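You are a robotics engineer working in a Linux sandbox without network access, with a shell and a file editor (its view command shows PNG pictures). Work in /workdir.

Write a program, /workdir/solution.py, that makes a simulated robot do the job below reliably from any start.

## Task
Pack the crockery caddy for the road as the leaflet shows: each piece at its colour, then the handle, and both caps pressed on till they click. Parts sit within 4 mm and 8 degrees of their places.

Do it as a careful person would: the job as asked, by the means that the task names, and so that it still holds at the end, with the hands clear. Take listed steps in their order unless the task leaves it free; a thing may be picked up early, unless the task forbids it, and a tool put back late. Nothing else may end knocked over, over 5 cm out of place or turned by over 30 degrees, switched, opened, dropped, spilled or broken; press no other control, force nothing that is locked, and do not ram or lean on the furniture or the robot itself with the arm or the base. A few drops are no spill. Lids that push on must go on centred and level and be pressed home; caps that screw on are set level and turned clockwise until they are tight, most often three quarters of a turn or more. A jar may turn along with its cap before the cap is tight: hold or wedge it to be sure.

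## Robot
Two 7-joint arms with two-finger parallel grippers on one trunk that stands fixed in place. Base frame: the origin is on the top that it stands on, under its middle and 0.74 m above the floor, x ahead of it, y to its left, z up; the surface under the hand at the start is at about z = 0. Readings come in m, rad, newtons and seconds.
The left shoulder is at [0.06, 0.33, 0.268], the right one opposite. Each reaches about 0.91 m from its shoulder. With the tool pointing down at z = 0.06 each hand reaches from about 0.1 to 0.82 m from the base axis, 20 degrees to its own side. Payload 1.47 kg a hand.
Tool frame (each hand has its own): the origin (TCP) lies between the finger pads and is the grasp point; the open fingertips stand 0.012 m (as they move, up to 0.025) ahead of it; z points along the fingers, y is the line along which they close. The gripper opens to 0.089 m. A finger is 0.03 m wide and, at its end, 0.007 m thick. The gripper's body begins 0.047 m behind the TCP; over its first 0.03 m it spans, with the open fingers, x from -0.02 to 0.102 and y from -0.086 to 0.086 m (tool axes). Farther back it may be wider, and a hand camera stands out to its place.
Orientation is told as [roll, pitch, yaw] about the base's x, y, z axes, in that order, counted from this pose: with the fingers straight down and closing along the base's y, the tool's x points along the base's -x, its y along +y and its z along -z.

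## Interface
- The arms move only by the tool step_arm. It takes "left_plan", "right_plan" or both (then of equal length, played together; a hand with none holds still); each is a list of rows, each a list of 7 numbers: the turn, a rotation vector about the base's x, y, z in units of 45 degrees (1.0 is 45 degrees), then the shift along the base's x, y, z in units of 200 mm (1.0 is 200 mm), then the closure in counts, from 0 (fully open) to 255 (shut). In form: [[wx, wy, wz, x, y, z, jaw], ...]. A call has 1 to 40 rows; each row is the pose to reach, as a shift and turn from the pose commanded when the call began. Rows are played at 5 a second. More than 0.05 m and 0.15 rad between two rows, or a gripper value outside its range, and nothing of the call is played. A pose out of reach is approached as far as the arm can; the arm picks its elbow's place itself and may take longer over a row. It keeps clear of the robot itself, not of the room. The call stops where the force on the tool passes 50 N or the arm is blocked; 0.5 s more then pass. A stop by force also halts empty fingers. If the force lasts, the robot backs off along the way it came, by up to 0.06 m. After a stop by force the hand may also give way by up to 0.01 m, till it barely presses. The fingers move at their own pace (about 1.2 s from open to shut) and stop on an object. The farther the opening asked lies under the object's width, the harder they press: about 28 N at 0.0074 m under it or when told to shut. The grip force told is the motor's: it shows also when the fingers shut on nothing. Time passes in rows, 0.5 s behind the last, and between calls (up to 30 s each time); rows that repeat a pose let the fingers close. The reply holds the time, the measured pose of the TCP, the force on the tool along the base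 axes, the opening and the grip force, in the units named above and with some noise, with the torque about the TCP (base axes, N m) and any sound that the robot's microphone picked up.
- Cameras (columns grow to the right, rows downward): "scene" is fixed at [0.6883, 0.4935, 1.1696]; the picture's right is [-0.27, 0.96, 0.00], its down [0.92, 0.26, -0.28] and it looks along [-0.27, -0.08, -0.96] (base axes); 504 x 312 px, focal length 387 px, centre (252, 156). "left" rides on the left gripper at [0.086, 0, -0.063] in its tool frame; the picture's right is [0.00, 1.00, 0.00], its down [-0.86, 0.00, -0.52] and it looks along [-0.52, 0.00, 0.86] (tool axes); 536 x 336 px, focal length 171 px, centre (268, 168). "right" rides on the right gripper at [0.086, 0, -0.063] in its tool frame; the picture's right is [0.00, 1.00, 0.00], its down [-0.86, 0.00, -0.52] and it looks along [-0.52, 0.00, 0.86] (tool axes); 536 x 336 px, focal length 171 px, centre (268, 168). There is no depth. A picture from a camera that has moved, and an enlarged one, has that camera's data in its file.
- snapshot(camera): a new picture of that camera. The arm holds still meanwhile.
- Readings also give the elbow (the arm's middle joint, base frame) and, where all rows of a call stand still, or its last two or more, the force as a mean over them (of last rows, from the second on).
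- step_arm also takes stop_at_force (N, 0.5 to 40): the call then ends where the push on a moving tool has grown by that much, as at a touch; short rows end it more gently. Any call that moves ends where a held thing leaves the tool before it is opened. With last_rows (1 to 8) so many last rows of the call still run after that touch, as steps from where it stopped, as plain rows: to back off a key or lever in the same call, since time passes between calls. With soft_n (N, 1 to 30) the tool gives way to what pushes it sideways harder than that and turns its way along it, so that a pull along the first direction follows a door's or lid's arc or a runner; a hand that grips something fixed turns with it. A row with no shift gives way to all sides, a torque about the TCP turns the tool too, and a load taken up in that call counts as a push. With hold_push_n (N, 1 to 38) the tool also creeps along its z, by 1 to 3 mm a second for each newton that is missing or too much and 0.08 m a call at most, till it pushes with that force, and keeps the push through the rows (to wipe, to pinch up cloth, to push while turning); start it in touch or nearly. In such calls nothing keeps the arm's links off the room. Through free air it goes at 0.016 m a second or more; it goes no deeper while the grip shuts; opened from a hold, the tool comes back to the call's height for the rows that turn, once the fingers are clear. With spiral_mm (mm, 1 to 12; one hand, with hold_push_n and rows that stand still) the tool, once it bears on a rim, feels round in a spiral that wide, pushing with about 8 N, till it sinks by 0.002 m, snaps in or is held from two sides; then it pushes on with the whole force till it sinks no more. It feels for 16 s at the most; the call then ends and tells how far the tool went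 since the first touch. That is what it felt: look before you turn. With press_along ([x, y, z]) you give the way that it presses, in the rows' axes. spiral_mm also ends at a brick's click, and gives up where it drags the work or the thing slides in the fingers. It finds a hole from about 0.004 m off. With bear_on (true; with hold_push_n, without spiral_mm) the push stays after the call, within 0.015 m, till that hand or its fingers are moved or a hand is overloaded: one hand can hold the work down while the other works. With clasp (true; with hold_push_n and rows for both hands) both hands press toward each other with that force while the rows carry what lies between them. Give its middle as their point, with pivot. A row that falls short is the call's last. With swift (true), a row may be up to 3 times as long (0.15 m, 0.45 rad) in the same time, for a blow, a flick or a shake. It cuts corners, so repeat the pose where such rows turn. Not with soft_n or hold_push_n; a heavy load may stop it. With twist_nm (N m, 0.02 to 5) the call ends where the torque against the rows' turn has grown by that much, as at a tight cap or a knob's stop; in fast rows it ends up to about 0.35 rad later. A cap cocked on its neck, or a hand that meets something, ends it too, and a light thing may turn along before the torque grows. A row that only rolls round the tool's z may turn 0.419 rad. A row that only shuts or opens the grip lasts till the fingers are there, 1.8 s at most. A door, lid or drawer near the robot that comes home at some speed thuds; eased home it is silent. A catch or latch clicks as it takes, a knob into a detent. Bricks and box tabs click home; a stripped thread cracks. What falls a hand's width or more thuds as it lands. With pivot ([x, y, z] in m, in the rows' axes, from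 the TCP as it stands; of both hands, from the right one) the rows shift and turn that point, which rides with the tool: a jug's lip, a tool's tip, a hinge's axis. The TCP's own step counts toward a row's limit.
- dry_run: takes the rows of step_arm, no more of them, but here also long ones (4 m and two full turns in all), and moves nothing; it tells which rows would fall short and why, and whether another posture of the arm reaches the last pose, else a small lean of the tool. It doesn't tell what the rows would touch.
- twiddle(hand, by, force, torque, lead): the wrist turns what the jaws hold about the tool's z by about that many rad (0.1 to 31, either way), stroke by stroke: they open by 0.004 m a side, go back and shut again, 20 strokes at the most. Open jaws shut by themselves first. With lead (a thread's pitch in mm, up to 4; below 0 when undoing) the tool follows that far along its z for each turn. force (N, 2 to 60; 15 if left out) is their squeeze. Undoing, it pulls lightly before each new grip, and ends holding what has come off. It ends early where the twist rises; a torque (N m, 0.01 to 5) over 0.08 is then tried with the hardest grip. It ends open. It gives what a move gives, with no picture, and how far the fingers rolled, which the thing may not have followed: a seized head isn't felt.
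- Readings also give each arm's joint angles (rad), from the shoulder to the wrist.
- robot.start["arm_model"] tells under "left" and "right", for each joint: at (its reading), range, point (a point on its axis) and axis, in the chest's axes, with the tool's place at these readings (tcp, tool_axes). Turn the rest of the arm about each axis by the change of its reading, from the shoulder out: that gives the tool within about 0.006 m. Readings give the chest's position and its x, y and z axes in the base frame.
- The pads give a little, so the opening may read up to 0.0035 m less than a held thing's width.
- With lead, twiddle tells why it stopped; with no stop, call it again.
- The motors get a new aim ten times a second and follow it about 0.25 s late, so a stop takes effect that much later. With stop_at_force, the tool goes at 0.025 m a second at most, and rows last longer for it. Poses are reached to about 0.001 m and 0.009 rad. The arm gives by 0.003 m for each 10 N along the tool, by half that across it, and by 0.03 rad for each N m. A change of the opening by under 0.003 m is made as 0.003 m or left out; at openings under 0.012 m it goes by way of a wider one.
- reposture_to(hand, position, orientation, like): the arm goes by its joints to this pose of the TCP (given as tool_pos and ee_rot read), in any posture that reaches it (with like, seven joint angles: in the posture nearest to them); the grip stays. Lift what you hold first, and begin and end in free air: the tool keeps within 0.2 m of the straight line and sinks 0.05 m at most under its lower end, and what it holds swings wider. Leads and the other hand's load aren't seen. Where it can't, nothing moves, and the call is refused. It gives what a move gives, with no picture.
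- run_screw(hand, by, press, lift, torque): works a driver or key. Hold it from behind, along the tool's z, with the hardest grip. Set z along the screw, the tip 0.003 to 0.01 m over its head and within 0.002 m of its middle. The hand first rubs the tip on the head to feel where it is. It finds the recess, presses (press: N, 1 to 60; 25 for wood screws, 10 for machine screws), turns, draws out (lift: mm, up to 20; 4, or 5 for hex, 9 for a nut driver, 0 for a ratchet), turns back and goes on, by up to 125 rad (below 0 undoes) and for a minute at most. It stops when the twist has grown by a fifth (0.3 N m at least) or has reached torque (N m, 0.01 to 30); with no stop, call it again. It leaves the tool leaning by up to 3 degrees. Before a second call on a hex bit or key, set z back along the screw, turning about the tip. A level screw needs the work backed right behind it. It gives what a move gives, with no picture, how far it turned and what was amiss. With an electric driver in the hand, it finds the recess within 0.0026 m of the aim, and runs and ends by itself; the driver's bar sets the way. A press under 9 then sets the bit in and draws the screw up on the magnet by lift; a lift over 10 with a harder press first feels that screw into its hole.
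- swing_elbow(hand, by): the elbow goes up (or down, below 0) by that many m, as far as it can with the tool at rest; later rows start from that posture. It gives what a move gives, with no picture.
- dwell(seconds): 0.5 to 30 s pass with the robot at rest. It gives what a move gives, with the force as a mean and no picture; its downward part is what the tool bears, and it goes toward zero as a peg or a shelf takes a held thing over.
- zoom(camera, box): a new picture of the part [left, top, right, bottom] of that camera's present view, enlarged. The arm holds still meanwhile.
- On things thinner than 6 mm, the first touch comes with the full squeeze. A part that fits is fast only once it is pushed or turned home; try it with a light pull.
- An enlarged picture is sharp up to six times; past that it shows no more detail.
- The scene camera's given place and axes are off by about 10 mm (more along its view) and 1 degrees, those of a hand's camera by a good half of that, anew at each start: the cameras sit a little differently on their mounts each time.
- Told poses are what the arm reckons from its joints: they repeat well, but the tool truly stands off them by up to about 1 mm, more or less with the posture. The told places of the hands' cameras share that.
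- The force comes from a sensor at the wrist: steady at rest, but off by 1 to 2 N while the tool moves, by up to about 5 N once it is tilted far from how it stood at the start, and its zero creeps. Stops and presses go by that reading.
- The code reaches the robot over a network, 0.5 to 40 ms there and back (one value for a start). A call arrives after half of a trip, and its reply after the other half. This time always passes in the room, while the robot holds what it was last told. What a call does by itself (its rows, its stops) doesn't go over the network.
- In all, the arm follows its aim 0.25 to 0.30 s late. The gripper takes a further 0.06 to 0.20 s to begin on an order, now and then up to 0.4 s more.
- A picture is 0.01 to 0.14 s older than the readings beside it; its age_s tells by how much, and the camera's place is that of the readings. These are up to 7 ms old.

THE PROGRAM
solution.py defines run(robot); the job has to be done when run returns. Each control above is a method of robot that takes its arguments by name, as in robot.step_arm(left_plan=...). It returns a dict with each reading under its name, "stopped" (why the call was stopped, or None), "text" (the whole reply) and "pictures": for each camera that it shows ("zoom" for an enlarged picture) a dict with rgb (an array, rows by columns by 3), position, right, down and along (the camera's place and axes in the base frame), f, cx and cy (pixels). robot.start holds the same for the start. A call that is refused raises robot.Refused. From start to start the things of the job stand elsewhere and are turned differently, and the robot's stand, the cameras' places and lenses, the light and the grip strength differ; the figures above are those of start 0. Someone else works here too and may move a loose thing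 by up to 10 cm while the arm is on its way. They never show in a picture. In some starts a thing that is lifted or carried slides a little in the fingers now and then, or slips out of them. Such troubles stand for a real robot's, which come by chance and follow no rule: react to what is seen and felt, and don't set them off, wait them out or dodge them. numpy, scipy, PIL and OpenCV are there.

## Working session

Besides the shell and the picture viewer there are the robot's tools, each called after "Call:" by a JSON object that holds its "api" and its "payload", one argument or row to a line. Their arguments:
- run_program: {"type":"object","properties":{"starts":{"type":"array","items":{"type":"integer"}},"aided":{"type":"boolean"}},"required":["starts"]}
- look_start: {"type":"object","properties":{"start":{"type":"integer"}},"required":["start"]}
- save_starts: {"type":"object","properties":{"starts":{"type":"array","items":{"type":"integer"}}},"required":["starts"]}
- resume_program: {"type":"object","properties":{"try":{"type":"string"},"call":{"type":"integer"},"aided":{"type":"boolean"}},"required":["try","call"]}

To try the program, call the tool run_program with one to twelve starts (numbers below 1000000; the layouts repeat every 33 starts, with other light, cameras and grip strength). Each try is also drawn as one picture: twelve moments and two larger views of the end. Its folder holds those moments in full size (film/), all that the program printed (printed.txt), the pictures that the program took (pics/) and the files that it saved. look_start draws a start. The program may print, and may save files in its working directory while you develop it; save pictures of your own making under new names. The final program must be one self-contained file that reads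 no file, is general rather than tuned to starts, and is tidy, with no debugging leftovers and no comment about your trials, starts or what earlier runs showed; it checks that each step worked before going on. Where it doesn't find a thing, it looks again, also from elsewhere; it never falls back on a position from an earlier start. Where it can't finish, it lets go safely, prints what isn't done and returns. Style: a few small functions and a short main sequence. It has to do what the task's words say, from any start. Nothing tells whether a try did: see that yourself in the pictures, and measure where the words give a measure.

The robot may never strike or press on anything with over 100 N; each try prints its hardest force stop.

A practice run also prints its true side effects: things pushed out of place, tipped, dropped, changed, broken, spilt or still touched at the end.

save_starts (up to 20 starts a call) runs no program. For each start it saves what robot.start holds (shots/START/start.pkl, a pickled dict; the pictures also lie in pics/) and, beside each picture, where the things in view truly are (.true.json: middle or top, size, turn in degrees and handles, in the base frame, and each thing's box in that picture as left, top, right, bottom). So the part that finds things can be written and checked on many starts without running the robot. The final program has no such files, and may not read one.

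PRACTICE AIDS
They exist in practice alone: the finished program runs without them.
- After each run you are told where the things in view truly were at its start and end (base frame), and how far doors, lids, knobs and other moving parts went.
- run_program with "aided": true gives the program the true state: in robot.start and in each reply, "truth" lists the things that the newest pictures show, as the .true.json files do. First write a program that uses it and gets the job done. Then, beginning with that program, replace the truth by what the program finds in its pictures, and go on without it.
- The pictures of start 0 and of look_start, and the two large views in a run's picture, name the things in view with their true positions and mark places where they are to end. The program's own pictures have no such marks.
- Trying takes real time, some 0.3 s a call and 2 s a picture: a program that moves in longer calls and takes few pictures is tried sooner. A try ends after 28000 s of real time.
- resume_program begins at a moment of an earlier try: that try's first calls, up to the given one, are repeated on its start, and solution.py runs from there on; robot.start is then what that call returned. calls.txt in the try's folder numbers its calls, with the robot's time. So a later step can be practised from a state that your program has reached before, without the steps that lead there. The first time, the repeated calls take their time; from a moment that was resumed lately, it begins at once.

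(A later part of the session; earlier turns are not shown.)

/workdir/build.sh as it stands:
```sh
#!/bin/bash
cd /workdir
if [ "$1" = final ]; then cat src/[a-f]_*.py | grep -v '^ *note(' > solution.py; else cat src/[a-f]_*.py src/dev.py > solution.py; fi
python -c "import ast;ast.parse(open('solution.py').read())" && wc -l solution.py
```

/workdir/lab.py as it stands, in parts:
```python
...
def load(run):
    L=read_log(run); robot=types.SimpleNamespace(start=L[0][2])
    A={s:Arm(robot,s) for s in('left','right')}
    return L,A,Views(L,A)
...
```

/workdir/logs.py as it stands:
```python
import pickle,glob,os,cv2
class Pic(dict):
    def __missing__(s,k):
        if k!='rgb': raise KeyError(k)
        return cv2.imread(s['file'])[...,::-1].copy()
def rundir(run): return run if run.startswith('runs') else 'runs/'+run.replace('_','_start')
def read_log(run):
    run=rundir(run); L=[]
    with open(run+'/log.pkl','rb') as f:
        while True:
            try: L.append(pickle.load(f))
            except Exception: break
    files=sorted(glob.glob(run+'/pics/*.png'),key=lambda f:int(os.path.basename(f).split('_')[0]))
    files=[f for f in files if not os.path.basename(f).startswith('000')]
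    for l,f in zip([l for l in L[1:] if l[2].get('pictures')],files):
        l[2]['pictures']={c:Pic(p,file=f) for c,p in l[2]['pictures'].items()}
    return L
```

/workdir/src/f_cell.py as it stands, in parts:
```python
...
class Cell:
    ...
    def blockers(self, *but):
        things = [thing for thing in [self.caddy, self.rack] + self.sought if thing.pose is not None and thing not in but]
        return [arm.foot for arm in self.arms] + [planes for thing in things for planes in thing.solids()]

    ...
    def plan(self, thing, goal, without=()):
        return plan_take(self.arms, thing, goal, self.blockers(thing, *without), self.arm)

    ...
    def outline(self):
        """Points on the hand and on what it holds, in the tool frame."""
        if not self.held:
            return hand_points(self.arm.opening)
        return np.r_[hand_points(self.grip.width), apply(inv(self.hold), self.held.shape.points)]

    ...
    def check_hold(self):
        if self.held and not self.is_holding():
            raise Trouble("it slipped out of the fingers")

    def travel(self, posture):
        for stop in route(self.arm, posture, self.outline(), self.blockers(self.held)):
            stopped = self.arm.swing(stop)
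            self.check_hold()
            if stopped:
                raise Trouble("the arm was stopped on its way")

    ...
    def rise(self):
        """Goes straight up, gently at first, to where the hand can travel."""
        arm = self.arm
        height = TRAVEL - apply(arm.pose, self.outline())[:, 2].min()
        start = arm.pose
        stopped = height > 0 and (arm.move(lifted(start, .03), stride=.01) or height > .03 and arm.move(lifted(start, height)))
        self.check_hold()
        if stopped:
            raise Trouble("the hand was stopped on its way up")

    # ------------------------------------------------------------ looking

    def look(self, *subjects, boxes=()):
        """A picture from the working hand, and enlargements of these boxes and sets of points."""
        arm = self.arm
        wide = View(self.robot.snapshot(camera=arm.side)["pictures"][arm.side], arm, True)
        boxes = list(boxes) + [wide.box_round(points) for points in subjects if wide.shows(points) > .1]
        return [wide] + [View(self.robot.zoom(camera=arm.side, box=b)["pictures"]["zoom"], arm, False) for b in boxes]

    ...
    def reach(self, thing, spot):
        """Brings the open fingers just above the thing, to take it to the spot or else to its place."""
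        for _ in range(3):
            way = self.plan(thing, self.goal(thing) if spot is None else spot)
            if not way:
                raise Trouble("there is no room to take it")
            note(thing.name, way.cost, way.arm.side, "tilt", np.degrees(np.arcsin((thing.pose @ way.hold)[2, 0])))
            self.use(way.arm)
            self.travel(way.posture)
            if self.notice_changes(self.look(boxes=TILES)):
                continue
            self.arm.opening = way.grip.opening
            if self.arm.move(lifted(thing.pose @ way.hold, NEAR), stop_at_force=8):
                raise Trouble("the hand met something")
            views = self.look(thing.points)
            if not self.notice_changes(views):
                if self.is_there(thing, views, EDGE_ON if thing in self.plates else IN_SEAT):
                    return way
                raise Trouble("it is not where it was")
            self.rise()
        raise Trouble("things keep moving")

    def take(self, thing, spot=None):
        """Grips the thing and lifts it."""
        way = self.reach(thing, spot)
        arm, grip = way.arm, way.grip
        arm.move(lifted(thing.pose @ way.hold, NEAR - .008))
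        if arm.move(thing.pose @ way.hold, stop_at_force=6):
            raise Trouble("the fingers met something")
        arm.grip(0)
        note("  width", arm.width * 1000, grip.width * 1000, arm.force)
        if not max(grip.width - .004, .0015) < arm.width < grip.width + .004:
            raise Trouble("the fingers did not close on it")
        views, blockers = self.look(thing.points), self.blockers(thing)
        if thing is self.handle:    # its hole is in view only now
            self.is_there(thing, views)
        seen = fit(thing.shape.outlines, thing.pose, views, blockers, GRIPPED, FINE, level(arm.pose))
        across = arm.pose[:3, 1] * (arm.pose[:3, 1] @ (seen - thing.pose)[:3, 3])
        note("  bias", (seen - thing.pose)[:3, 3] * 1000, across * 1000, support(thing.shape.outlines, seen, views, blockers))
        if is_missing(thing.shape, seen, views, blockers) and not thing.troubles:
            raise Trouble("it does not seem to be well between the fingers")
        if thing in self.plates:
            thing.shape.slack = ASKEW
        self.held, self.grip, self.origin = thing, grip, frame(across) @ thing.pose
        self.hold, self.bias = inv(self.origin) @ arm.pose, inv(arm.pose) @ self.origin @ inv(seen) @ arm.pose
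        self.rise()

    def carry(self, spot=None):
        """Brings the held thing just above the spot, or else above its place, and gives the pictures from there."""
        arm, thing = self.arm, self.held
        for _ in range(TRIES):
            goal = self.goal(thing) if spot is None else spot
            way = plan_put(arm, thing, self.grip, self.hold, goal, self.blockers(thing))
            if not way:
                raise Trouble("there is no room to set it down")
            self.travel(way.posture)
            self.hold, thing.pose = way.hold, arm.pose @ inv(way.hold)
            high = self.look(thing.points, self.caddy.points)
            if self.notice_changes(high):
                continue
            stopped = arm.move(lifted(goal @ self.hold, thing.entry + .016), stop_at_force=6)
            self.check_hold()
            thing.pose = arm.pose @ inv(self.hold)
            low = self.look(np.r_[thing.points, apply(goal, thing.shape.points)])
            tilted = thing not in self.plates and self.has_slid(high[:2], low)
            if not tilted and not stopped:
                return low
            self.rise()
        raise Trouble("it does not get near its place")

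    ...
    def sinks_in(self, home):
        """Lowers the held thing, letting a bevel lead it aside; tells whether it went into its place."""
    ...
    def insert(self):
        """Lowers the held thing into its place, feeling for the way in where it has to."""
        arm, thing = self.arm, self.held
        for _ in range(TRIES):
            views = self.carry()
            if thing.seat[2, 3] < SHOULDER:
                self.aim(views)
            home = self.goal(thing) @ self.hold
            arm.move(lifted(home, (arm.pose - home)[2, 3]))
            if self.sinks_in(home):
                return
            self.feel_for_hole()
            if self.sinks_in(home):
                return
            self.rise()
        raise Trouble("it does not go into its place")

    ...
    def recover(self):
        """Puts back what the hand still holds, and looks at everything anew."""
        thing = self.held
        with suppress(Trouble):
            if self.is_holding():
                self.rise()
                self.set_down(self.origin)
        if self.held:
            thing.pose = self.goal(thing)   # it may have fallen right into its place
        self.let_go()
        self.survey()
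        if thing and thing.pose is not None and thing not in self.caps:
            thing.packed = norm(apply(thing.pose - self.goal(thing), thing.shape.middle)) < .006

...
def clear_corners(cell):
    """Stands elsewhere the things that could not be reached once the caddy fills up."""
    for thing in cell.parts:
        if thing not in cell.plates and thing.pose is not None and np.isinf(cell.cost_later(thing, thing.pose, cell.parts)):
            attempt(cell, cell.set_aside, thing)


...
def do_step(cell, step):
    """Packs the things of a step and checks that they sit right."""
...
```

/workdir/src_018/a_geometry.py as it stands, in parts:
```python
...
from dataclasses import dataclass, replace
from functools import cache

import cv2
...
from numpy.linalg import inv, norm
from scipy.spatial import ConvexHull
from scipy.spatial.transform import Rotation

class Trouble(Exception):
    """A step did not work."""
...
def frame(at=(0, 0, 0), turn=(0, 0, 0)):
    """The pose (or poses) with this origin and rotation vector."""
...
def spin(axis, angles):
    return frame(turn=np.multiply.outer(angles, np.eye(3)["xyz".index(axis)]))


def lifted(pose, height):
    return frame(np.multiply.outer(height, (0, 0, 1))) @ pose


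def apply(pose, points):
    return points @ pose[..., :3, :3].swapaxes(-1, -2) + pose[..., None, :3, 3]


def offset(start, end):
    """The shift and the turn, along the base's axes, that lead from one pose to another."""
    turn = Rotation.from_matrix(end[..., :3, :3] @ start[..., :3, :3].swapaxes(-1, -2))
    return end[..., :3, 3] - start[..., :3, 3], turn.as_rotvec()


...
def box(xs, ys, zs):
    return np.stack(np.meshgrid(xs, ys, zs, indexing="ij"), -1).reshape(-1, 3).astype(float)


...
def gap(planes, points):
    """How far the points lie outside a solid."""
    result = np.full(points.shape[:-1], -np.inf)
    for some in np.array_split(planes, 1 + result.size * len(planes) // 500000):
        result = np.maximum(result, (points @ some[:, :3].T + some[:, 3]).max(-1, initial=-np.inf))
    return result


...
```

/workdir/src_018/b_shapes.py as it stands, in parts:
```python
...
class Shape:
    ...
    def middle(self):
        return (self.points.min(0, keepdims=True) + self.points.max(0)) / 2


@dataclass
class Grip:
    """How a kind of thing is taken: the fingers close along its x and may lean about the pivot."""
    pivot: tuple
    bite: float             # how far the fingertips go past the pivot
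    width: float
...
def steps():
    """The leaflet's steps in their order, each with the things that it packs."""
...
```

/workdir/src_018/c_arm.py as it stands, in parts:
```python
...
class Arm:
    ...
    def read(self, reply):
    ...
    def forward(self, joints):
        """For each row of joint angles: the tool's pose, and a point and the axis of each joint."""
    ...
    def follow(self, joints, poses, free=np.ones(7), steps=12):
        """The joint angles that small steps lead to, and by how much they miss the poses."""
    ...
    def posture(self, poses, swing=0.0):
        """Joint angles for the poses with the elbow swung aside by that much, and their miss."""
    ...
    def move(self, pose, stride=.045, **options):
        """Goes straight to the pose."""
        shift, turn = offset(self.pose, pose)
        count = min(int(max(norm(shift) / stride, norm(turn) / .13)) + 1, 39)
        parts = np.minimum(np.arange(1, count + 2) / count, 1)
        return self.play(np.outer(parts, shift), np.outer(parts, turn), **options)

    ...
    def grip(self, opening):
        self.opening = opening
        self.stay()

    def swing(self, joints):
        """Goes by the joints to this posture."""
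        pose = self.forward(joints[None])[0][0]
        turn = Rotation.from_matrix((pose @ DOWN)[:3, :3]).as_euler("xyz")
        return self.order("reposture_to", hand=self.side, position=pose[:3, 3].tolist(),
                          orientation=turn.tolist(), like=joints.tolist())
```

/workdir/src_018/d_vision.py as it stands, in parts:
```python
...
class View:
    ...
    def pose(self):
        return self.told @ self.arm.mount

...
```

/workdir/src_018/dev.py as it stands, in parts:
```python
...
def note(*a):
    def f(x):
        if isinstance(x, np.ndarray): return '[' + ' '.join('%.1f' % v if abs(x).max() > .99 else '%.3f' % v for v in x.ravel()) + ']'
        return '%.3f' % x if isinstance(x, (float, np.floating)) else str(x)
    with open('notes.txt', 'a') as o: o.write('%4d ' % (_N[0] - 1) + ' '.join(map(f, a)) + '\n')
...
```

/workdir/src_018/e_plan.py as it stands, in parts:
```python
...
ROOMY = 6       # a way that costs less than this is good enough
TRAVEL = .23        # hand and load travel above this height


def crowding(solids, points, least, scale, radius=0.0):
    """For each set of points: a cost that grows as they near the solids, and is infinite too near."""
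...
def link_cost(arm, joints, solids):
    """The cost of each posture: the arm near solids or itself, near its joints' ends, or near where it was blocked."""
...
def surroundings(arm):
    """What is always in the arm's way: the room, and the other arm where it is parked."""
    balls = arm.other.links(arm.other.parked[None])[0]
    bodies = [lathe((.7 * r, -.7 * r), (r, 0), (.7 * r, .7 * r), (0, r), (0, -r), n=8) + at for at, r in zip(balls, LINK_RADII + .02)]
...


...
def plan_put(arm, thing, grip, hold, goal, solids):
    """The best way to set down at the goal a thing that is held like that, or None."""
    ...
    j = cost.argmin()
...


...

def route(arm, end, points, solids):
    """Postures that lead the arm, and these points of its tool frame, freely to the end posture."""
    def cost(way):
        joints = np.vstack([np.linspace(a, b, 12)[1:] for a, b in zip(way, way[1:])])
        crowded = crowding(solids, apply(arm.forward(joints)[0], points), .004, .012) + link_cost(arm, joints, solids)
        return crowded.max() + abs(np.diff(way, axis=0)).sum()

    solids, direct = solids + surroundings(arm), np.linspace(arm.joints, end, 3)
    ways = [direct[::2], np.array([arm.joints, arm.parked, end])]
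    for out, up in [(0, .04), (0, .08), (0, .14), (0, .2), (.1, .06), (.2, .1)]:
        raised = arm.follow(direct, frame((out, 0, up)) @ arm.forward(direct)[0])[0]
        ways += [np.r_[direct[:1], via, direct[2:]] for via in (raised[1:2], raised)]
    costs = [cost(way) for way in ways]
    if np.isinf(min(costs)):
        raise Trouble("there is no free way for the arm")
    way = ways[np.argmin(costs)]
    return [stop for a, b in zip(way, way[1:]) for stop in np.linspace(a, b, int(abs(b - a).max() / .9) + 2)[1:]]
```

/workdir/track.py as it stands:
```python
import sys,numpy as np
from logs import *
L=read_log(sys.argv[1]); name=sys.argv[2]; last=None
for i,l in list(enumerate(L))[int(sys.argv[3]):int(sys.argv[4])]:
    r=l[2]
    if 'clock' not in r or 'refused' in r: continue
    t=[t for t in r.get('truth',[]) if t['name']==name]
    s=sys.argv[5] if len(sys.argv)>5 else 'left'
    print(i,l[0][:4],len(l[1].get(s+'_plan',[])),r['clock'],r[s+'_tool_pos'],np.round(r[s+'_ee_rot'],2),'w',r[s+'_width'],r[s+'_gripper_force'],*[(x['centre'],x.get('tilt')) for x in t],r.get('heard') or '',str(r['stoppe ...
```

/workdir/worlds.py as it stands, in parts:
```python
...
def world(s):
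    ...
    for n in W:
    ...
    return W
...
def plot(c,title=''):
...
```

```bash
cd /workdir; export OMP_NUM_THREADS=1; python track.py 019_50 "red picnic cup" 346 352 | cut -c1-150; python track.py 019_46 "blue picnic cup" 275 281 | cut -c1-150;  python track.py 019_45 "yellow picnic spoon" 572 578 | cut -c1-150; python - <<'E'
import cv2,glob,numpy as np
ims=[]
for r in ('50','46','45'):
    f=sorted(glob.glob(f'runs/019_start{r}/film/*'))
    f=[x for x in f if 'scene' in x or True]
    print(r,[x.split('/')[-1] for x in f][-4:])
E
```

```text
346 step 6 400.6 [0.193, 0.752, 0.3094] [-0.01 -0.51 -0.77] w 0.058 23.6 ([0.192, 0.752, 0.273], 0)  
347 repo 0 403.5 [0.3718, 0.4991, 0.312] [ 0.03 -0.39 -2.19] w 0.058 24.0 ([0.374, 0.503, 0.276], 7)  
348 repo 0 405.1 [0.3546, 0.3169, 0.312] [-0.   -0.37  3.03] w 0.032 1.0 ([0.412, 0.495, 0.047], 171) thud stopped (left hand): the held thing left th
349 step 3 406.3 [0.3552, 0.3221, 0.3118] [-0.01 -0.37  3.05] w 0.0 12.6 ([0.413, 0.497, 0.046], 172)  
350 repo 0 408.8 [0.4401, 0.4975, 0.3693] [ 0.02 -0.47 -2.43] w 0.0 12.6 ([0.413, 0.497, 0.046], 172)  
351 repo 0 410.5 [0.3598, 0.7192, 0.3599] [ 0.  -0.6 -1.7] w 0.0 13.2 ([0.413, 0.497, 0.046], 172)  
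275 step 5 360.2 [0.2639, 0.6466, 0.1088] [ 0.   -0.51  2.68] w 0.0591 28.0 ([0.263, 0.647, 0.073], 0)  
276 step 6 361.9 [0.2634, 0.6461, 0.3081] [ 0.   -0.51  2.68] w 0.0591 27.7 ([0.263, 0.647, 0.272], 0)  
277 repo 0 363.5 [0.236, 0.5956, 0.3015] [-0.01 -0.42 -3.1 ] w 0.0288 1.6 ([0.168, 0.615, 0.028], 87) thud stopped (left hand): the held thing left th
278 step 3 364.6 [0.2361, 0.5953, 0.3013] [-0.01 -0.42 -3.1 ] w 0.0 21.6 ([0.169, 0.614, 0.028], 87)  
279 repo 0 366.0 [0.2841, 0.631, 0.3584] [ 0.01 -0.4  -2.68] w 0.0 21.0 ([0.169, 0.614, 0.028], 87)  
280 repo 0 367.2 [0.3213, 0.6621, 0.3967] [ 0.04 -0.43 -2.33] w 0.0 21.1 ([0.169, 0.614, 0.028], 87)  
572 step 5 831.4 [0.2644, 0.7618, 0.1694] [-0.   -0.17 -1.18] w 0.0076 23.4 ([0.265, 0.76, 0.104], 0)  
573 step 6 833.1 [0.264, 0.7617, 0.3681] [-0.   -0.17 -1.18] w 0.0076 24.7 ([0.265, 0.76, 0.302], 0)  
574 repo 0 835.1 [0.4148, 0.5187, 0.3764] [ 0.   -0.16 -2.17] w 0.0 17.0 ([0.481, 0.33, 0.015], 89) thud, thud stopped (left hand): the held thing lef
575 step 3 836.3 [0.4145, 0.5195, 0.3765] [ 0.   -0.16 -2.16] w 0.0 17.1 ([0.481, 0.33, 0.015], 89)  
576 repo 0 838.6 [0.4167, 0.6235, 0.386] [ 0.   -0.38 -1.91] w 0.0 17.7 ([0.481, 0.33, 0.015], 89)  
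577 repo 0 840.0 [0.3601, 0.7192, 0.36] [ 0.  -0.6 -1.7] w 0.0 16.8 ([0.481, 0.33, 0.015], 89)  
50 ['08_426s.png', '09_535s.png', '10_782s.png', '11_871s.png']
46 ['08_673s.png', '09_948s.png', '10_1065s.png', '11_1241s.png']
45 ['08_797s.png', '09_934s.png', '10_1091s.png', '11_1239s.png']
```

```bash
cd /workdir; cat t3.py worlds.py | head -90
```

```text
from worlds import *
def ty(T): return round(np.degrees(np.arctan2(-T[0,1],T[1,1]))), round(np.degrees(np.arcsin(T[2,0])))
class Dry(Cell):
    """plans and routes only"""
    def setq(s,q): s.arm.joints=q; s.arm.pose=s.arm.forward(q[None])[0][0]
    def travel(s,posture):
        s.calls+=len(route(s.arm,posture,s.outline(),s.blockers(s.held))); s.setq(posture)
    def take(s,thing,spot=None):
        way=s.plan(thing,s.goal(thing) if spot is None else spot); s.use(way.arm); s.travel(way.posture); s.arm.opening=way.grip.opening
        if way.cost>8 or 'blue cup'==thing.name or 'salt' in thing.name or 'handle' in thing.name or way.grip is not thing.grips[0]: s.out.append('%s %.1f%s%s'%(thing.name,way.cost,way.arm.side[0],'' if way.grip is thing.grips[0] else ' GRIP%d%s'%(thing.grips.index(way.grip),ty(thing.pose@way.hold),)))
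        s.held,s.grip,s.hold,s.origin=thing,way.grip,way.hold,thing.pose
    def carry(s,spot=None):
        way=plan_put(s.arm,s.held,s.grip,s.hold,s.goal(s.held) if spot is None else spot,s.blockers(s.held)); s.travel(way.posture)
    def insert(s): s.carry()
    def set_down(s,spot): s.carry(spot); s.release(spot)
    def release(s,pose): s.held.pose,s.held=pose,None; s.arm.opening=s.grip.loose
    def press(s,cap):
        way=s.plan(replace(cap,grips=PRESSES),cap.pose,[cap])
        if not way: raise Trouble('press')
        s.use(way.arm); s.out.append('press %.1f%s%s'%(way.cost,way.arm.side[0],ty(cap.pose@way.hold))); s.arm.opening=0; s.travel(way.posture)
    def inspect(s,step):
        s.use(s.arms[1])
        for l in CHECKS: s.travel(s.arm.posture(tool_pose(*l)[None])[0][0])
        return True
    def recover(s): s.held=None
def trial(W,name):
    c=Dry(types.SimpleNamespace(start=pickle.load(open('shots/0/start.pkl','rb')))); c.out=[]; c.calls=0
    for t in [c.caddy,c.rack]+c.sought: t.pose=W[t.name]
    for a,l in zip(c.arms,(LOOKOUTS['right'][-1],LOOKOUTS['left'][-1])): a.joints=a.posture(tool_pose(*l)[None])[0][0]
    c.use(c.arms[0]); c.use(c.arms[1])
    clear_corners(c)
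    try:
        for g in c.steps: do_step(c,g)
    except Trouble as e: print(e)
    c.travel(c.arm.parked); print(name,c.calls,'; '.join(c.out),'NOT DONE' if not all(t.packed for t in c.parts) else '',flush=True)
if __name__=='__main__':
  for s in map(int,sys.argv[1:]): trial(world(s),s)
from lab import *
def world(s):
    for f in sorted(glob.glob(f'v/cal_*_start{s}.pkl'))[::-1]: return pickle.load(open(f,'rb'))[1]
    W=pickle.load(open(f'v/world{s}.pkl','rb')); T=truth(s)
    W['spoon stand']=W['stand']
    for n in W:
        if n.endswith(' spoon'): W[n]=frame(W[n][:3,3],(0,0,np.radians(T[n]['yaw'])))
    c=np.mean([W[k+' plate'][:3,3] for k in COLOURS],0); W['plate rack']=frame((c[0],c[1],0),(0,0,np.radians(yaw(W['red plate']))))
    return W
def cell_for(W,s=0):
    c=Cell(types.SimpleNamespace(start=pickle.load(open(f'shots/{s}/start.pkl','rb'))))
    for t in [c.caddy,c.rack]+c.sought: t.pose=W[t.name]
    return c
def plot(c,title=''):
    I=np.full((620,760,3),235,np.uint8); P=lambda p:np.c_[(p[:,1]+.32)*600,(p[:,0]+.2)*750].astype(np.int32)
    P=lambda p:np.c_[(p[:,1]+.3)*620,(p[:,0]+.12)*620].astype(np.int32)
    col=dict(red=(0,0,220),yellow=(0,190,230),green=(0,160,0),blue=(220,80,0))
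    for t in [c.caddy]+c.sought:
        for X,_ in t.shape.outlines: cv2.polylines(I,[cv2.convexHull(P(apply(t.pose,X)))],True,col.get(t.name.split()[0],(60,60,60)),1)
    cv2.circle(I,tuple(P(np.array([[.06,.33]]))[0].tolist()),38,(0,0,0)); cv2.putText(I,title,(3,16),0,.6,(0,0,0))
    return I[:460]
if __name__=='__main__':
    mont([plot(cell_for(world(s)),str(s)) for s in (0,1,2,3,4,5,6,7,9,10,11)],'v/a.png',3,.8)
```

```bash
cd /workdir; cp -r src src_019; python - <<'E'
p='src/a_geometry.py'; s=open(p).read()
s=s.replace("from functools import cache\n","from functools import cache, cached_property\n")
s=s.replace("from scipy.spatial import ConvexHull\n","from scipy.ndimage import gaussian_filter, map_coordinates, maximum_filter1d\nfrom scipy.sparse.csgraph import dijkstra\nfrom scipy.spatial import ConvexHull, distance_matrix\n")
open(p,'w').write(s)

p='src/b_shapes.py'; s=open(p).read()
s=s.replace("""        return (self.points.min(0, keepdims=True) + self.points.max(0)) / 2
""","""        return (self.points.min(0, keepdims=True) + self.points.max(0)) / 2

    @cached_property
    def bulk(self):
        \"\"\"Points on the outlines and all through the solids.\"\"\"
        grid = box(*[np.linspace(a, b, int((b - a) / .015) + 2) for a, b in zip(self.points.min(0), self.points.max(0))])
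        return np.r_[self.points[::3], grid[np.min([gap(planes, grid) for planes in self.solids], 0) < .002]]
""")
open(p,'w').write(s)

p='src/e_plan.py'; s=open(p).read()
s=s[:s.index("def route(")]+'''def way_cost(arm, way, points, solids):
    """The cost of going through these postures with these points of the tool frame."""
    joints = np.vstack([np.linspace(a, b, 12)[1:] for a, b in zip(way, way[1:])])
    crowded = crowding(solids, apply(arm.forward(joints)[0], points), .004, .012) + link_cost(arm, joints, solids)
    return crowded.max() + abs(np.diff(way, axis=0)).sum()


def high_route(arm, end, points, solids):
    """Postures that lead the arm, and these points of its tool frame, over everything to the end posture."""
    direct = np.linspace(arm.joints, end, 3)
    ways = [direct[::2], np.array([arm.joints, arm.parked, end])]
    for out, up in [(0, .04), (0, .08), (0, .14), (0, .2), (.1, .06), (.2, .1)]:
        raised = arm.follow(direct, frame((out, 0, up)) @ arm.forward(direct)[0])[0]
        ways += [np.r_[direct[:1], via, direct[2:]] for via in (raised[1:2], raised)]
    costs = [way_cost(arm, way, points, solids) for way in ways]
    if np.isinf(min(costs)):
        raise Trouble("there is no free way for the arm")
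    way = ways[np.argmin(costs)]
    return [stop for a, b in zip(way, way[1:]) for stop in np.linspace(a, b, int(abs(b - a).max() / STRIDE) + 2)[1:]]


def relief(solids):
    """How high the solids reach over each point of the grid, with a berth round them."""
    tops = np.zeros(GRID.shape[:2])
    for planes in solids:
        slopes = planes[:, 2] + 1e-7
        heights = (BERTH - planes[:, 3] - GRID @ planes[:, :2].T) / slopes
        top, bottom = heights[..., slopes > 0].min(-1), heights[..., slopes < 0].max(-1)
        tops = np.maximum(tops, np.where(top > bottom, top, 0))
    return tops


def height_at(tops, points):
    cells = (points[..., :2] - GRID[0, 0]) / (GRID[1, 1] - GRID[0, 0])
    return map_coordinates(tops, np.moveaxis(cells, -1, 0), order=0, mode="nearest")


def shortfall(tops, tools, points):
    """How far each tool pose has to rise for these points of its frame to pass over the relief."""
    points = apply(tools, points)
    return (height_at(tops, points) + SAG - points[..., 2]).max(-1)


def lowest_path(arm, end, points, solids, tops):
    """Tool poses and postures along the way to under the end posture that keeps lowest and freest."""
    direct = arm.forward(np.linspace(arm.joints, end, 20))[0]
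    spots = np.r_[direct[[0, -1], :3, 3] * (1, 1, 0), SPOTS]
    apart = distance_matrix(spots, spots) + 1e-6
    part = apart[0] / (apart[0] + apart[1])
    yaw = offset(direct[:-1], direct[1:])[1][:, 2].sum()
    lean = offset(spin("z", yaw) @ direct[0], direct[-1])[1]
    tools = frame(turn=np.outer(part, lean)) @ spin("z", part * yaw) @ direct[0]
    tools[:, :3, 3] = spots
    tools = lifted(tools, shortfall(tops, tools, points))
    joints, miss = arm.follow(arm.joints + np.outer(part, end - arm.joints), tools, steps=8)
    risk = (apply(tools, points)[..., 2].min(1) + height_at(gaussian_filter(tops, 5), spots) + np.maximum(spots[:, 0] - .48, 0)
            + .01 * np.minimum(link_cost(arm, joints, solids) + 1e4 * miss, 1e3))
    before = dijkstra(np.where(apart < .03, apart * (risk + risk[:, None]), 0), indices=1, return_predecessors=True)[1]
    path = [0]
    while before[path[-1]] >= 0:
        path.append(before[path[-1]])
    return tools[path], joints[path]


def low_route(arm, end, height, points, solids):
    """Postures that lead a load round what stands on the table, low enough for a fall to do no harm; or None.

    They begin straight above the tool, and end at that height or more under the end posture."""
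    tops = relief(solids)
    tools, joints = lowest_path(arm, end, points, solids, tops)
    heights = maximum_filter1d(np.r_[tools[:-1, 2, 3], max(tools[-1, 2, 3], height)], 3)

    def is_short_cut(a, b):
        return abs(b - a).max() < STRIDE and shortfall(tops, arm.forward(np.linspace(a, b, 12))[0], points).max() < SAG / 3

    for extra in (0, .03, .06) * (len(tools) > 1):
        joints, miss = arm.follow(joints, lifted(tools, heights + extra - tools[:, 2, 3]))
        stops = [0]
        while stops[-1] < len(joints) - 1:
            ahead = np.arange(len(joints))[stops[-1] + 1:][:8]
            stops.append(max(k for k in ahead if k == ahead[0] or is_short_cut(joints[stops[-1]], joints[k])))
        if miss.max() < 1e-3 and np.isfinite(way_cost(arm, joints[stops], points, solids)):
            return list(joints[stops])
    return None
'''
s=s.replace("""TRAVEL = .23        # hand and load travel above this height
""","""TRAVEL = .23    # above this height nothing on the table is in the way
STRIDE = .9     # how far a joint turns in one move
BERTH, SAG = .013, .022     # the room left round a load that is carried low, and the more left under it
GRID = np.dstack(np.mgrid[-.25:.8:.007, -.5:1.1:.007])     # where the height of things is reckoned
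SPOTS = box(np.arange(-.04, .62, .02), np.arange(-.3, .95, .02), [0])     # where a load may pass
""")
open(p,'w').write(s)

p='src/f_cell.py'; s=open(p).read()
s=s.replace("apply(inv(self.hold), self.held.shape.points)]","apply(inv(self.hold), self.held.shape.bulk)]")
old=s[s.index("    def travel(self, posture):"):s.index("    # ------------------------------------------------------------ looking")]
new='''    def rise(self, height=None):
        """Goes straight up, gently at first, to this height or else clear of everything."""
        arm, start = self.arm, self.arm.pose
        up = TRAVEL - apply(start, self.outline())[:, 2].min() if height is None else height - start[2, 3]
        stopped = up > 0 and (arm.move(lifted(start, min(up, .03)), stride=.01) or up > .03 and arm.move(lifted(start, up)))
        self.check_hold()
        if stopped:
            raise Trouble("the hand was stopped on its way up")

    def travel(self, posture, height=None):
        """Goes to the posture over everything; or, given a height, keeps low and ends about that high under it."""
        arm, points, solids = self.arm, self.outline(), self.blockers(self.held) + surroundings(self.arm)
        low = height and low_route(arm, posture, height, points, solids)
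        note("  low", [int(1000 * apply(tool, points)[:, 2].min()) for tool in arm.forward(np.array(low))[0]] if low else None) if height else 0
        self.rise(arm.forward(low[0][None])[0][0, 2, 3] if low else None)
        for stop in low[1:] if low else high_route(arm, posture, points, solids):
            stopped = arm.swing(stop)
            self.check_hold()
            if stopped:
                raise Trouble("the arm was stopped on its way")

    def use(self, arm):
        if arm is not self.arm:
            self.travel(self.arm.parked)
            self.arm = arm

'''
s=s.replace(old,new)
s=s.replace('''        """Grips the thing and lifts it."""''','''        """Grips the thing."""''')
s=s.replace("""inv(seen) @ arm.pose
        self.rise()
""","""inv(seen) @ arm.pose
""")
s=s.replace("""            self.travel(way.posture)
            self.hold, thing.pose = way.hold""","""            # A plate would not survive a fall from any height, except into a slot.
            self.travel(way.posture, None if thing in self.plates else (goal @ way.hold)[2, 3] + thing.entry + .04)
            self.hold, thing.pose = way.hold""")
open(p,'w').write(s)
E
grep -n "self.rise()" src/f_cell.py
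```

```text
234:            self.rise()
282:            self.rise()
350:            self.rise()
357:        self.rise()
385:        self.rise()
438:            self.rise()
445:                self.rise()
```

```bash
cd /workdir; python - <<'E'
p='src/f_cell.py'; s=open(p).read()
s=s.replace("""                return low
            self.rise()
""","""                return low
""")
s=s.replace("""            if self.sinks_in(home):
                return
            self.rise()
""","""            if self.sinks_in(home):
                return
""")
s=s.replace("""                self.rise()
                self.set_down(self.origin)""","""                self.set_down(self.origin)""")
open(p,'w').write(s)
E
cat > t18.py <<'E'
from worlds import *
import lab; lab.note=lambda *a:None
class Dry(Cell):
    def setq(s,q): s.arm.joints=q; s.arm.pose=s.arm.forward(q[None])[0][0]
    def goto(s,pose): s.setq(s.arm.follow(s.arm.joints[None],pose[None])[0][0])
    def travel(s,posture,height=None):
        if height:
            t0=time.process_time(); pts=s.outline()
            low=low_route(s.arm,posture,height,pts,s.blockers(s.held)+surroundings(s.arm)); s.cpu.append(time.process_time()-t0)
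            if low:
                J=np.vstack([np.linspace(a,b,8) for a,b in zip(low,low[1:])]); T=s.arm.forward(J)[0]; z=apply(T,pts)[...,2].min(1)
                s.paths.append((s.held.name,T[:,:3,3],z,s.arm.forward(np.array(low))[0][:,:3,3]))
                d=norm(np.diff(T[:,:2,3],axis=0),axis=1)
                s.out.append('%s %d:%d'%(''.join(w[0] for w in s.held.name.split()),len(low)-1,1000*(d@z[1:])/d.sum()))
            else: s.out.append(s.held.name+' HIGH')
        s.setq(posture)
    def take(s,thing,spot=None):
        way=s.plan(thing,s.goal(thing) if spot is None else spot); s.arm=way.arm; s.setq(way.posture); s.goto(thing.pose@way.hold); s.arm.opening=0
        s.held,s.grip,s.hold,s.origin=thing,way.grip,way.hold,thing.pose
    def carry(s,spot=None):
        goal=s.goal(s.held) if spot is None else spot
        way=plan_put(s.arm,s.held,s.grip,s.hold,goal,s.blockers(s.held)); s.travel(way.posture,None if s.held in s.plates else (goal@way.hold)[2,3]+s.held.entry+.04)
    def insert(s): s.carry()
    def set_down(s,spot): s.carry(spot); s.release(spot)
    def release(s,pose): s.held.pose,s.held=pose,None; s.arm.opening=s.grip.loose
    def press(s,cap): pass
    def inspect(s,step): return True
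    def recover(s): s.held=None
def trial(W,name):
    c=Dry(types.SimpleNamespace(start=pickle.load(open('shots/0/start.pkl','rb')))); c.out=[]; c.paths=[]; c.cpu=[]
    for t in [c.caddy,c.rack]+c.sought: t.pose=W[t.name]
    for t in c.plates: t.pose=c.goal(t); t.packed=True
    I=plot(c,str(name))
    clear_corners(c)
    try:
        for g in c.steps[1:]: do_step(c,g)
    except Trouble as e: print(e)
    P=lambda p:np.c_[(p[:,1]+.3)*620,(p[:,0]+.12)*620].astype(np.int32)
    for n,p,z,st in c.paths:
        q=P(p)
        for a,b,h in zip(q,q[1:],z): cv2.line(I,tuple(a.tolist()),tuple(b.tolist()),(0,150,0) if h<.05 else (200,120,0) if h<.095 else (0,140,255) if h<.15 else (0,0,255),1)
        for a in P(st): cv2.circle(I,tuple(a.tolist()),2,(0,0,0),-1)
    cv2.imwrite(f'v/low{name}.png',I)
    print(name,'cpu %.1f'%np.mean(c.cpu),'; '.join(c.out),'NOT DONE' if not all(t.packed for t in c.parts) else '',flush=True)
if __name__=='__main__':
  for s in map(int,sys.argv[1:]): trial(world(s),s)
E
export OMP_NUM_THREADS=1; (time python t18.py 0 > v/a.txt 2>&1 & python t18.py 4 > v/b.txt 2>&1; wait); cat v/a.txt v/b.txt; python -c "
import cv2,numpy as np
cv2.imwrite('v/a.png',np.hstack([cv2.imread(f'v/low{s}.png') for s in (0,4)]))"
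```

```text
0 cpu 1.2 red spoon HIGH; rc 10:67; bc 3:49; yc 5:68; gc 5:66; rec 5:64; yec 4:85; gec 7:67; bec 6:59; rs 5:70; ys 4:56; gs 4:50; bs 4:57; sp 5:71; h 3:212; rc 4:104; lc 2:153 
4 cpu 1.2 gs 6:45; rc 7:77; bc 2:67; yc 6:60; gc 2:90; rec 4:73; yec 7:60; gec 5:58; bec 2:54; rs 5:53; ys 2:65; gs 4:54; bs 4:51; sp 4:62; h 3:198; rc 4:91; lc 2:153 
real	2m28.385s
user	2m23.793s
sys	0m2.640s
```

View /workdir/v/a.png

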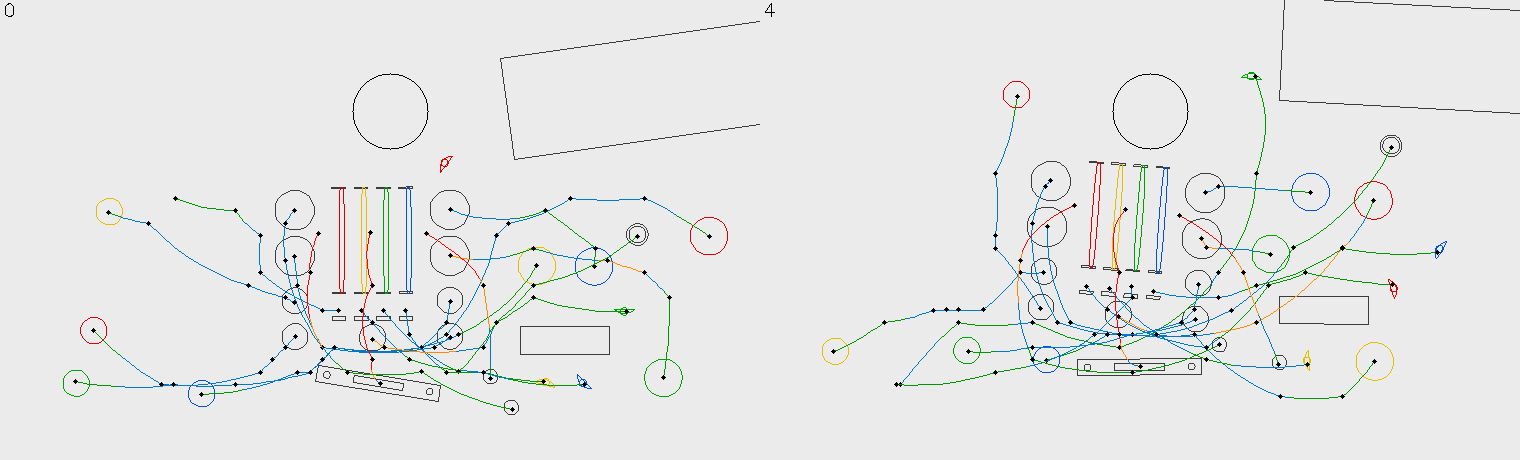

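```bash
cd /workdir; ./build.sh
```

```text
1497 solution.py
```

Call:
{"api": "run_program", "payload": {
  "starts": [46,50,45,16],
  "aided": true
}}

```text
start 46: the program ran to its end; ended at 1221 s after 922 calls; force stops 0; side effects: none; picture: runs/020_start46/film.png
truly, at the start (base frame, m): red picnic plate middle [0.188, -0.02, 0.089], turned 53.0 degrees; red picnic cup middle [0.29, 0.783, 0.043], turned 155.0 degrees; red egg cup middle [0.491, -0.062, 0.019], turned 43.0 degrees; red picnic spoon middle [0.176, 0.665, 0.073], turned -161.0 degrees; yellow picnic plate middle [0.145, -0.077, 0.089], turned 53.0 degrees; yellow picnic cup middle [0.3, 0.513, 0.043], turned -84.0 degrees; yellow egg cup middle [0.429, 0.046, 0.019], turned 140.0 degrees; yellow picnic spoon middle [0.512, 0.458, 0.073], turned -135.0 degrees; green picnic plate middle [0.21, 0.009, 0.089], turned 53.0 degrees; green picnic cup middle [0.412, 0.743, 0.043], turned -138.0 degrees; green egg cup middle [0.363, -0.036, 0.019], turned -95.0 degrees; green picnic spoon middle [0.163, 0.59, 0.073], turned 174.0 degrees; blue picnic plate middle [0.167, -0.048, 0.089], turned 53.0 degrees; blue picnic cup middle [0.263, 0.647, 0.043], turned 35.0 degrees; blue egg cup middle [0.51, 0.102, 0.019], turned 105.0 degrees; blue picnic spoon middle [0.165, 0.718, 0.073], turned -139.0 degrees
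truly, at the end (base frame, m): red picnic plate middle [0.269, 0.244, 0.092], turned 179.0 degrees; red picnic cup middle [0.218, 0.174, 0.051], turned -39.0 degrees; red egg cup middle [0.423, 0.175, 0.027], turned 69.0 degrees; red picnic spoon middle [0.378, 0.246, 0.081], turned 90.0 degrees; yellow picnic plate middle [0.27, 0.28, 0.092], turned 179.0 degrees; yellow picnic cup middle [0.293, 0.175, 0.051], turned -158.0 degrees; yellow egg cup middle [0.365, 0.175, 0.027], turned -167.0 degrees; yellow picnic spoon middle [0.378, 0.283, 0.081], turned 90.0 degrees; green picnic plate middle [0.269, 0.316, 0.092], turned 179.0 degrees; green picnic cup middle [0.293, 0.426, 0.051], turned 169.0 degrees; green egg cup middle [0.365, 0.425, 0.027], turned -69.0 degrees; green picnic spoon middle [0.378, 0.319, 0.081], turned 90.0 degrees; blue picnic plate middle [0.268, 0.352, 0.092], turned 179.0 degrees; blue picnic cup middle [0.219, 0.425, 0.051], turned 161.0 degrees; blue egg cup middle [0.423, 0.425, 0.027], turned 115.0 degrees; blue picnic spoon middle [0.378, 0.354, 0.081], turned 90.0 degrees
not done: nothing
real s 1722 cpu s 277 MB 369

start 50: the program ran to its end; ended at 1375 s after 1011 calls; force stops 0; side effects: none; picture: runs/020_start50/film.png
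truly, at the start (base frame, m): red picnic plate middle [0.265, 0.009, 0.089], turned 100.0 degrees; red picnic cup middle [0.192, 0.752, 0.043], turned 86.0 degrees; red egg cup middle [0.489, -0.168, 0.019], turned 52.0 degrees; red picnic spoon middle [0.529, 0.328, 0.073], turned 175.0 degrees; yellow picnic plate middle [0.276, -0.062, 0.089], turned 100.0 degrees; yellow picnic cup middle [0.293, 0.845, 0.043], turned 75.0 degrees; yellow egg cup middle [0.423, -0.01, 0.019], turned 171.0 degrees; yellow picnic spoon middle [0.461, 0.724, 0.073], turned -79.0 degrees; green picnic plate middle [0.259, 0.044, 0.089], turned 100.0 degrees; green picnic cup middle [0.189, 0.541, 0.043], turned -10.0 degrees; green egg cup middle [0.404, 0.075, 0.019], turned -104.0 degrees; green picnic spoon middle [0.268, 0.599, 0.073], turned 24.0 degrees; blue picnic plate middle [0.271, -0.027, 0.089], turned 100.0 degrees; blue picnic cup middle [0.344, 0.632, 0.043], turned 66.0 degrees; blue egg cup middle [0.505, 0.09, 0.019], turned 64.0 degrees; blue picnic spoon middle [0.401, 0.731, 0.073], turned -163.0 degrees
truly, at the end (base frame, m): red picnic plate middle [0.267, 0.244, 0.092], turned 179.0 degrees; red picnic cup middle [0.219, 0.174, 0.051], turned -157.0 degrees; red egg cup middle [0.422, 0.175, 0.027], turned 176.0 degrees; red picnic spoon middle [0.378, 0.246, 0.081], turned 91.0 degrees; yellow picnic plate middle [0.266, 0.281, 0.092], turned -175.0 degrees; yellow picnic cup middle [0.293, 0.175, 0.051], turned 22.0 degrees; yellow egg cup middle [0.366, 0.175, 0.027], turned -100.0 degrees; yellow picnic spoon middle [0.378, 0.283, 0.081], turned 90.0 degrees; green picnic plate middle [0.267, 0.316, 0.092], turned 179.0 degrees; green picnic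 cup middle [0.293, 0.426, 0.051], turned -92.0 degrees; green egg cup middle [0.365, 0.426, 0.027], turned -52.0 degrees; green picnic spoon middle [0.378, 0.319, 0.081], turned 90.0 degrees; blue picnic plate middle [0.267, 0.352, 0.092], turned 177.0 degrees; blue picnic cup middle [0.219, 0.426, 0.051], turned -168.0 degrees; blue egg cup middle [0.423, 0.426, 0.027], turned 125.0 degrees; blue picnic spoon middle [0.379, 0.354, 0.081], turned 91.0 degrees
blue plate: it does not sit right
not done: nothing
real s 1879 cpu s 290 MB 368

start 45: the program ran to its end; ended at 1429 s after 1096 calls; force stops 0; side effects: none; picture: runs/020_start45/film.png
truly, at the start (base frame, m): red picnic plate middle [0.197, 0.03, 0.089], turned 96.0 degrees; red picnic cup middle [0.262, 0.675, 0.043], turned -23.0 degrees; red egg cup middle [0.178, -0.126, 0.019], turned -56.0 degrees; red picnic spoon middle [0.515, 0.463, 0.073], turned 10.0 degrees; yellow picnic plate middle [0.205, -0.042, 0.089], turned 96.0 degrees; yellow picnic cup middle [0.314, 0.536, 0.043], turned 123.0 degrees; yellow egg cup middle [0.352, -0.12, 0.019], turned -127.0 degrees; yellow picnic spoon middle [0.265, 0.759, 0.073], turned -158.0 degrees; green picnic plate middle [0.193, 0.066, 0.089], turned 96.0 degrees; green picnic cup middle [0.204, 0.549, 0.043], turned 105.0 degrees; green egg cup middle [0.41, 0.004, 0.019], turned -176.0 degrees; green picnic spoon middle [0.368, 0.662, 0.073], turned -69.0 degrees; blue picnic plate middle [0.201, -0.006, 0.089], turned 96.0 degrees; blue picnic cup middle [0.455, 0.745, 0.043], turned 17.0 degrees; blue egg cup middle [0.47, 0.089, 0.019], turned 46.0 degrees; blue picnic spoon middle [0.421, 0.823, 0.073], turned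 -72.0 degrees
truly, at the end (base frame, m): red picnic plate middle [0.27, 0.244, 0.092], turned 178.0 degrees; red picnic cup middle [0.219, 0.176, 0.051], turned 23.0 degrees; red egg cup middle [0.424, 0.174, 0.027], turned 8.0 degrees; red picnic spoon middle [0.379, 0.246, 0.081], turned 90.0 degrees; yellow picnic plate middle [0.27, 0.28, 0.092], turned 178.0 degrees; yellow picnic cup middle [0.294, 0.174, 0.051], turned 150.0 degrees; yellow egg cup middle [0.365, 0.175, 0.027], turned -95.0 degrees; yellow picnic spoon middle [0.379, 0.283, 0.081], turned 90.0 degrees; green picnic plate middle [0.27, 0.316, 0.092], turned 178.0 degrees; green picnic cup middle [0.293, 0.425, 0.051], turned 93.0 degrees; green egg cup middle [0.366, 0.424, 0.027], turned -46.0 degrees; green picnic spoon middle [0.378, 0.319, 0.081], turned 90.0 degrees; blue picnic plate middle [0.269, 0.352, 0.092], turned 175.0 degrees; blue picnic cup middle [0.22, 0.426, 0.051], turned 141.0 degrees; blue egg cup middle [0.424, 0.425, 0.027], turned 95.0 degrees; blue picnic spoon middle [0.378, 0.353, 0.081], turned 90.0 degrees
green plate: it slipped out of the fingers
not done: nothing
real s 1997 cpu s 295 MB 369

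start 16: the program ran to its end; ended at 1396 s after 1055 calls; force stops 0; side effects: none; picture: runs/020_start16/film.png
truly, at the start (base frame, m): red picnic plate middle [0.268, -0.036, 0.089], turned 66.0 degrees; red picnic cup middle [0.413, 0.807, 0.043], turned 107.0 degrees; red egg cup middle [0.305, 0.099, 0.019], turned 177.0 degrees; red picnic spoon middle [0.358, 0.735, 0.073], turned -131.0 degrees; yellow picnic plate middle [0.239, -0.102, 0.089], turned 66.0 degrees; yellow picnic cup middle [0.202, 0.585, 0.043], turned 162.0 degrees; yellow egg cup middle [0.419, -0.181, 0.019], turned -18.0 degrees; yellow picnic spoon middle [0.236, 0.827, 0.073], turned 135.0 degrees; green picnic plate middle [0.283, -0.003, 0.089], turned 66.0 degrees; green picnic cup middle [0.224, 0.706, 0.043], turned -106.0 degrees; green egg cup middle [0.435, -0.071, 0.019], turned -135.0 degrees; green picnic spoon middle [0.547, 0.454, 0.073], turned 12.0 degrees; blue picnic plate middle [0.254, -0.069, 0.089], turned 66.0 degrees; blue picnic cup middle [0.511, 0.562, 0.043], turned -131.0 degrees; blue egg cup middle [0.413, 0.057, 0.019], turned 178.0 degrees; blue picnic spoon middle [0.523, 0.661, 0.073], turned -105.0 degrees
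truly, at the end (base frame, m): red picnic plate middle [0.267, 0.244, 0.092], turned 177.0 degrees; red picnic cup middle [0.219, 0.174, 0.051], turned 28.0 degrees; red egg cup middle [0.423, 0.175, 0.027], turned -111.0 degrees; red picnic spoon middle [0.378, 0.245, 0.081], turned 90.0 degrees; yellow picnic plate middle [0.27, 0.28, 0.092], turned 173.0 degrees; yellow picnic cup middle [0.294, 0.174, 0.051], turned 135.0 degrees; yellow egg cup middle [0.366, 0.175, 0.027], turned -53.0 degrees; yellow picnic spoon middle [0.379, 0.281, 0.081], turned 90.0 degrees; green picnic plate middle [0.268, 0.316, 0.092], turned 178.0 degrees; green picnic cup middle [0.293, 0.425, 0.051], turned -6.0 degrees; green egg cup middle [0.365, 0.424, 0.027], turned -114.0 degrees; green picnic spoon middle [0.378, 0.319, 0.081], turned 90.0 degrees; blue picnic plate middle [0.268, 0.352, 0.092], turned 178.0 degrees; blue picnic cup middle [0.219, 0.424, 0.051], turned 156.0 degrees; blue egg cup middle [0.423, 0.425, 0.027], turned -89.0 degrees; blue picnic spoon middle [0.378, 0.354, 0.081], turned 90.0 degrees
blue plate: it does not sit right
not done: nothing
real s 1955 cpu s 284 MB 368
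```

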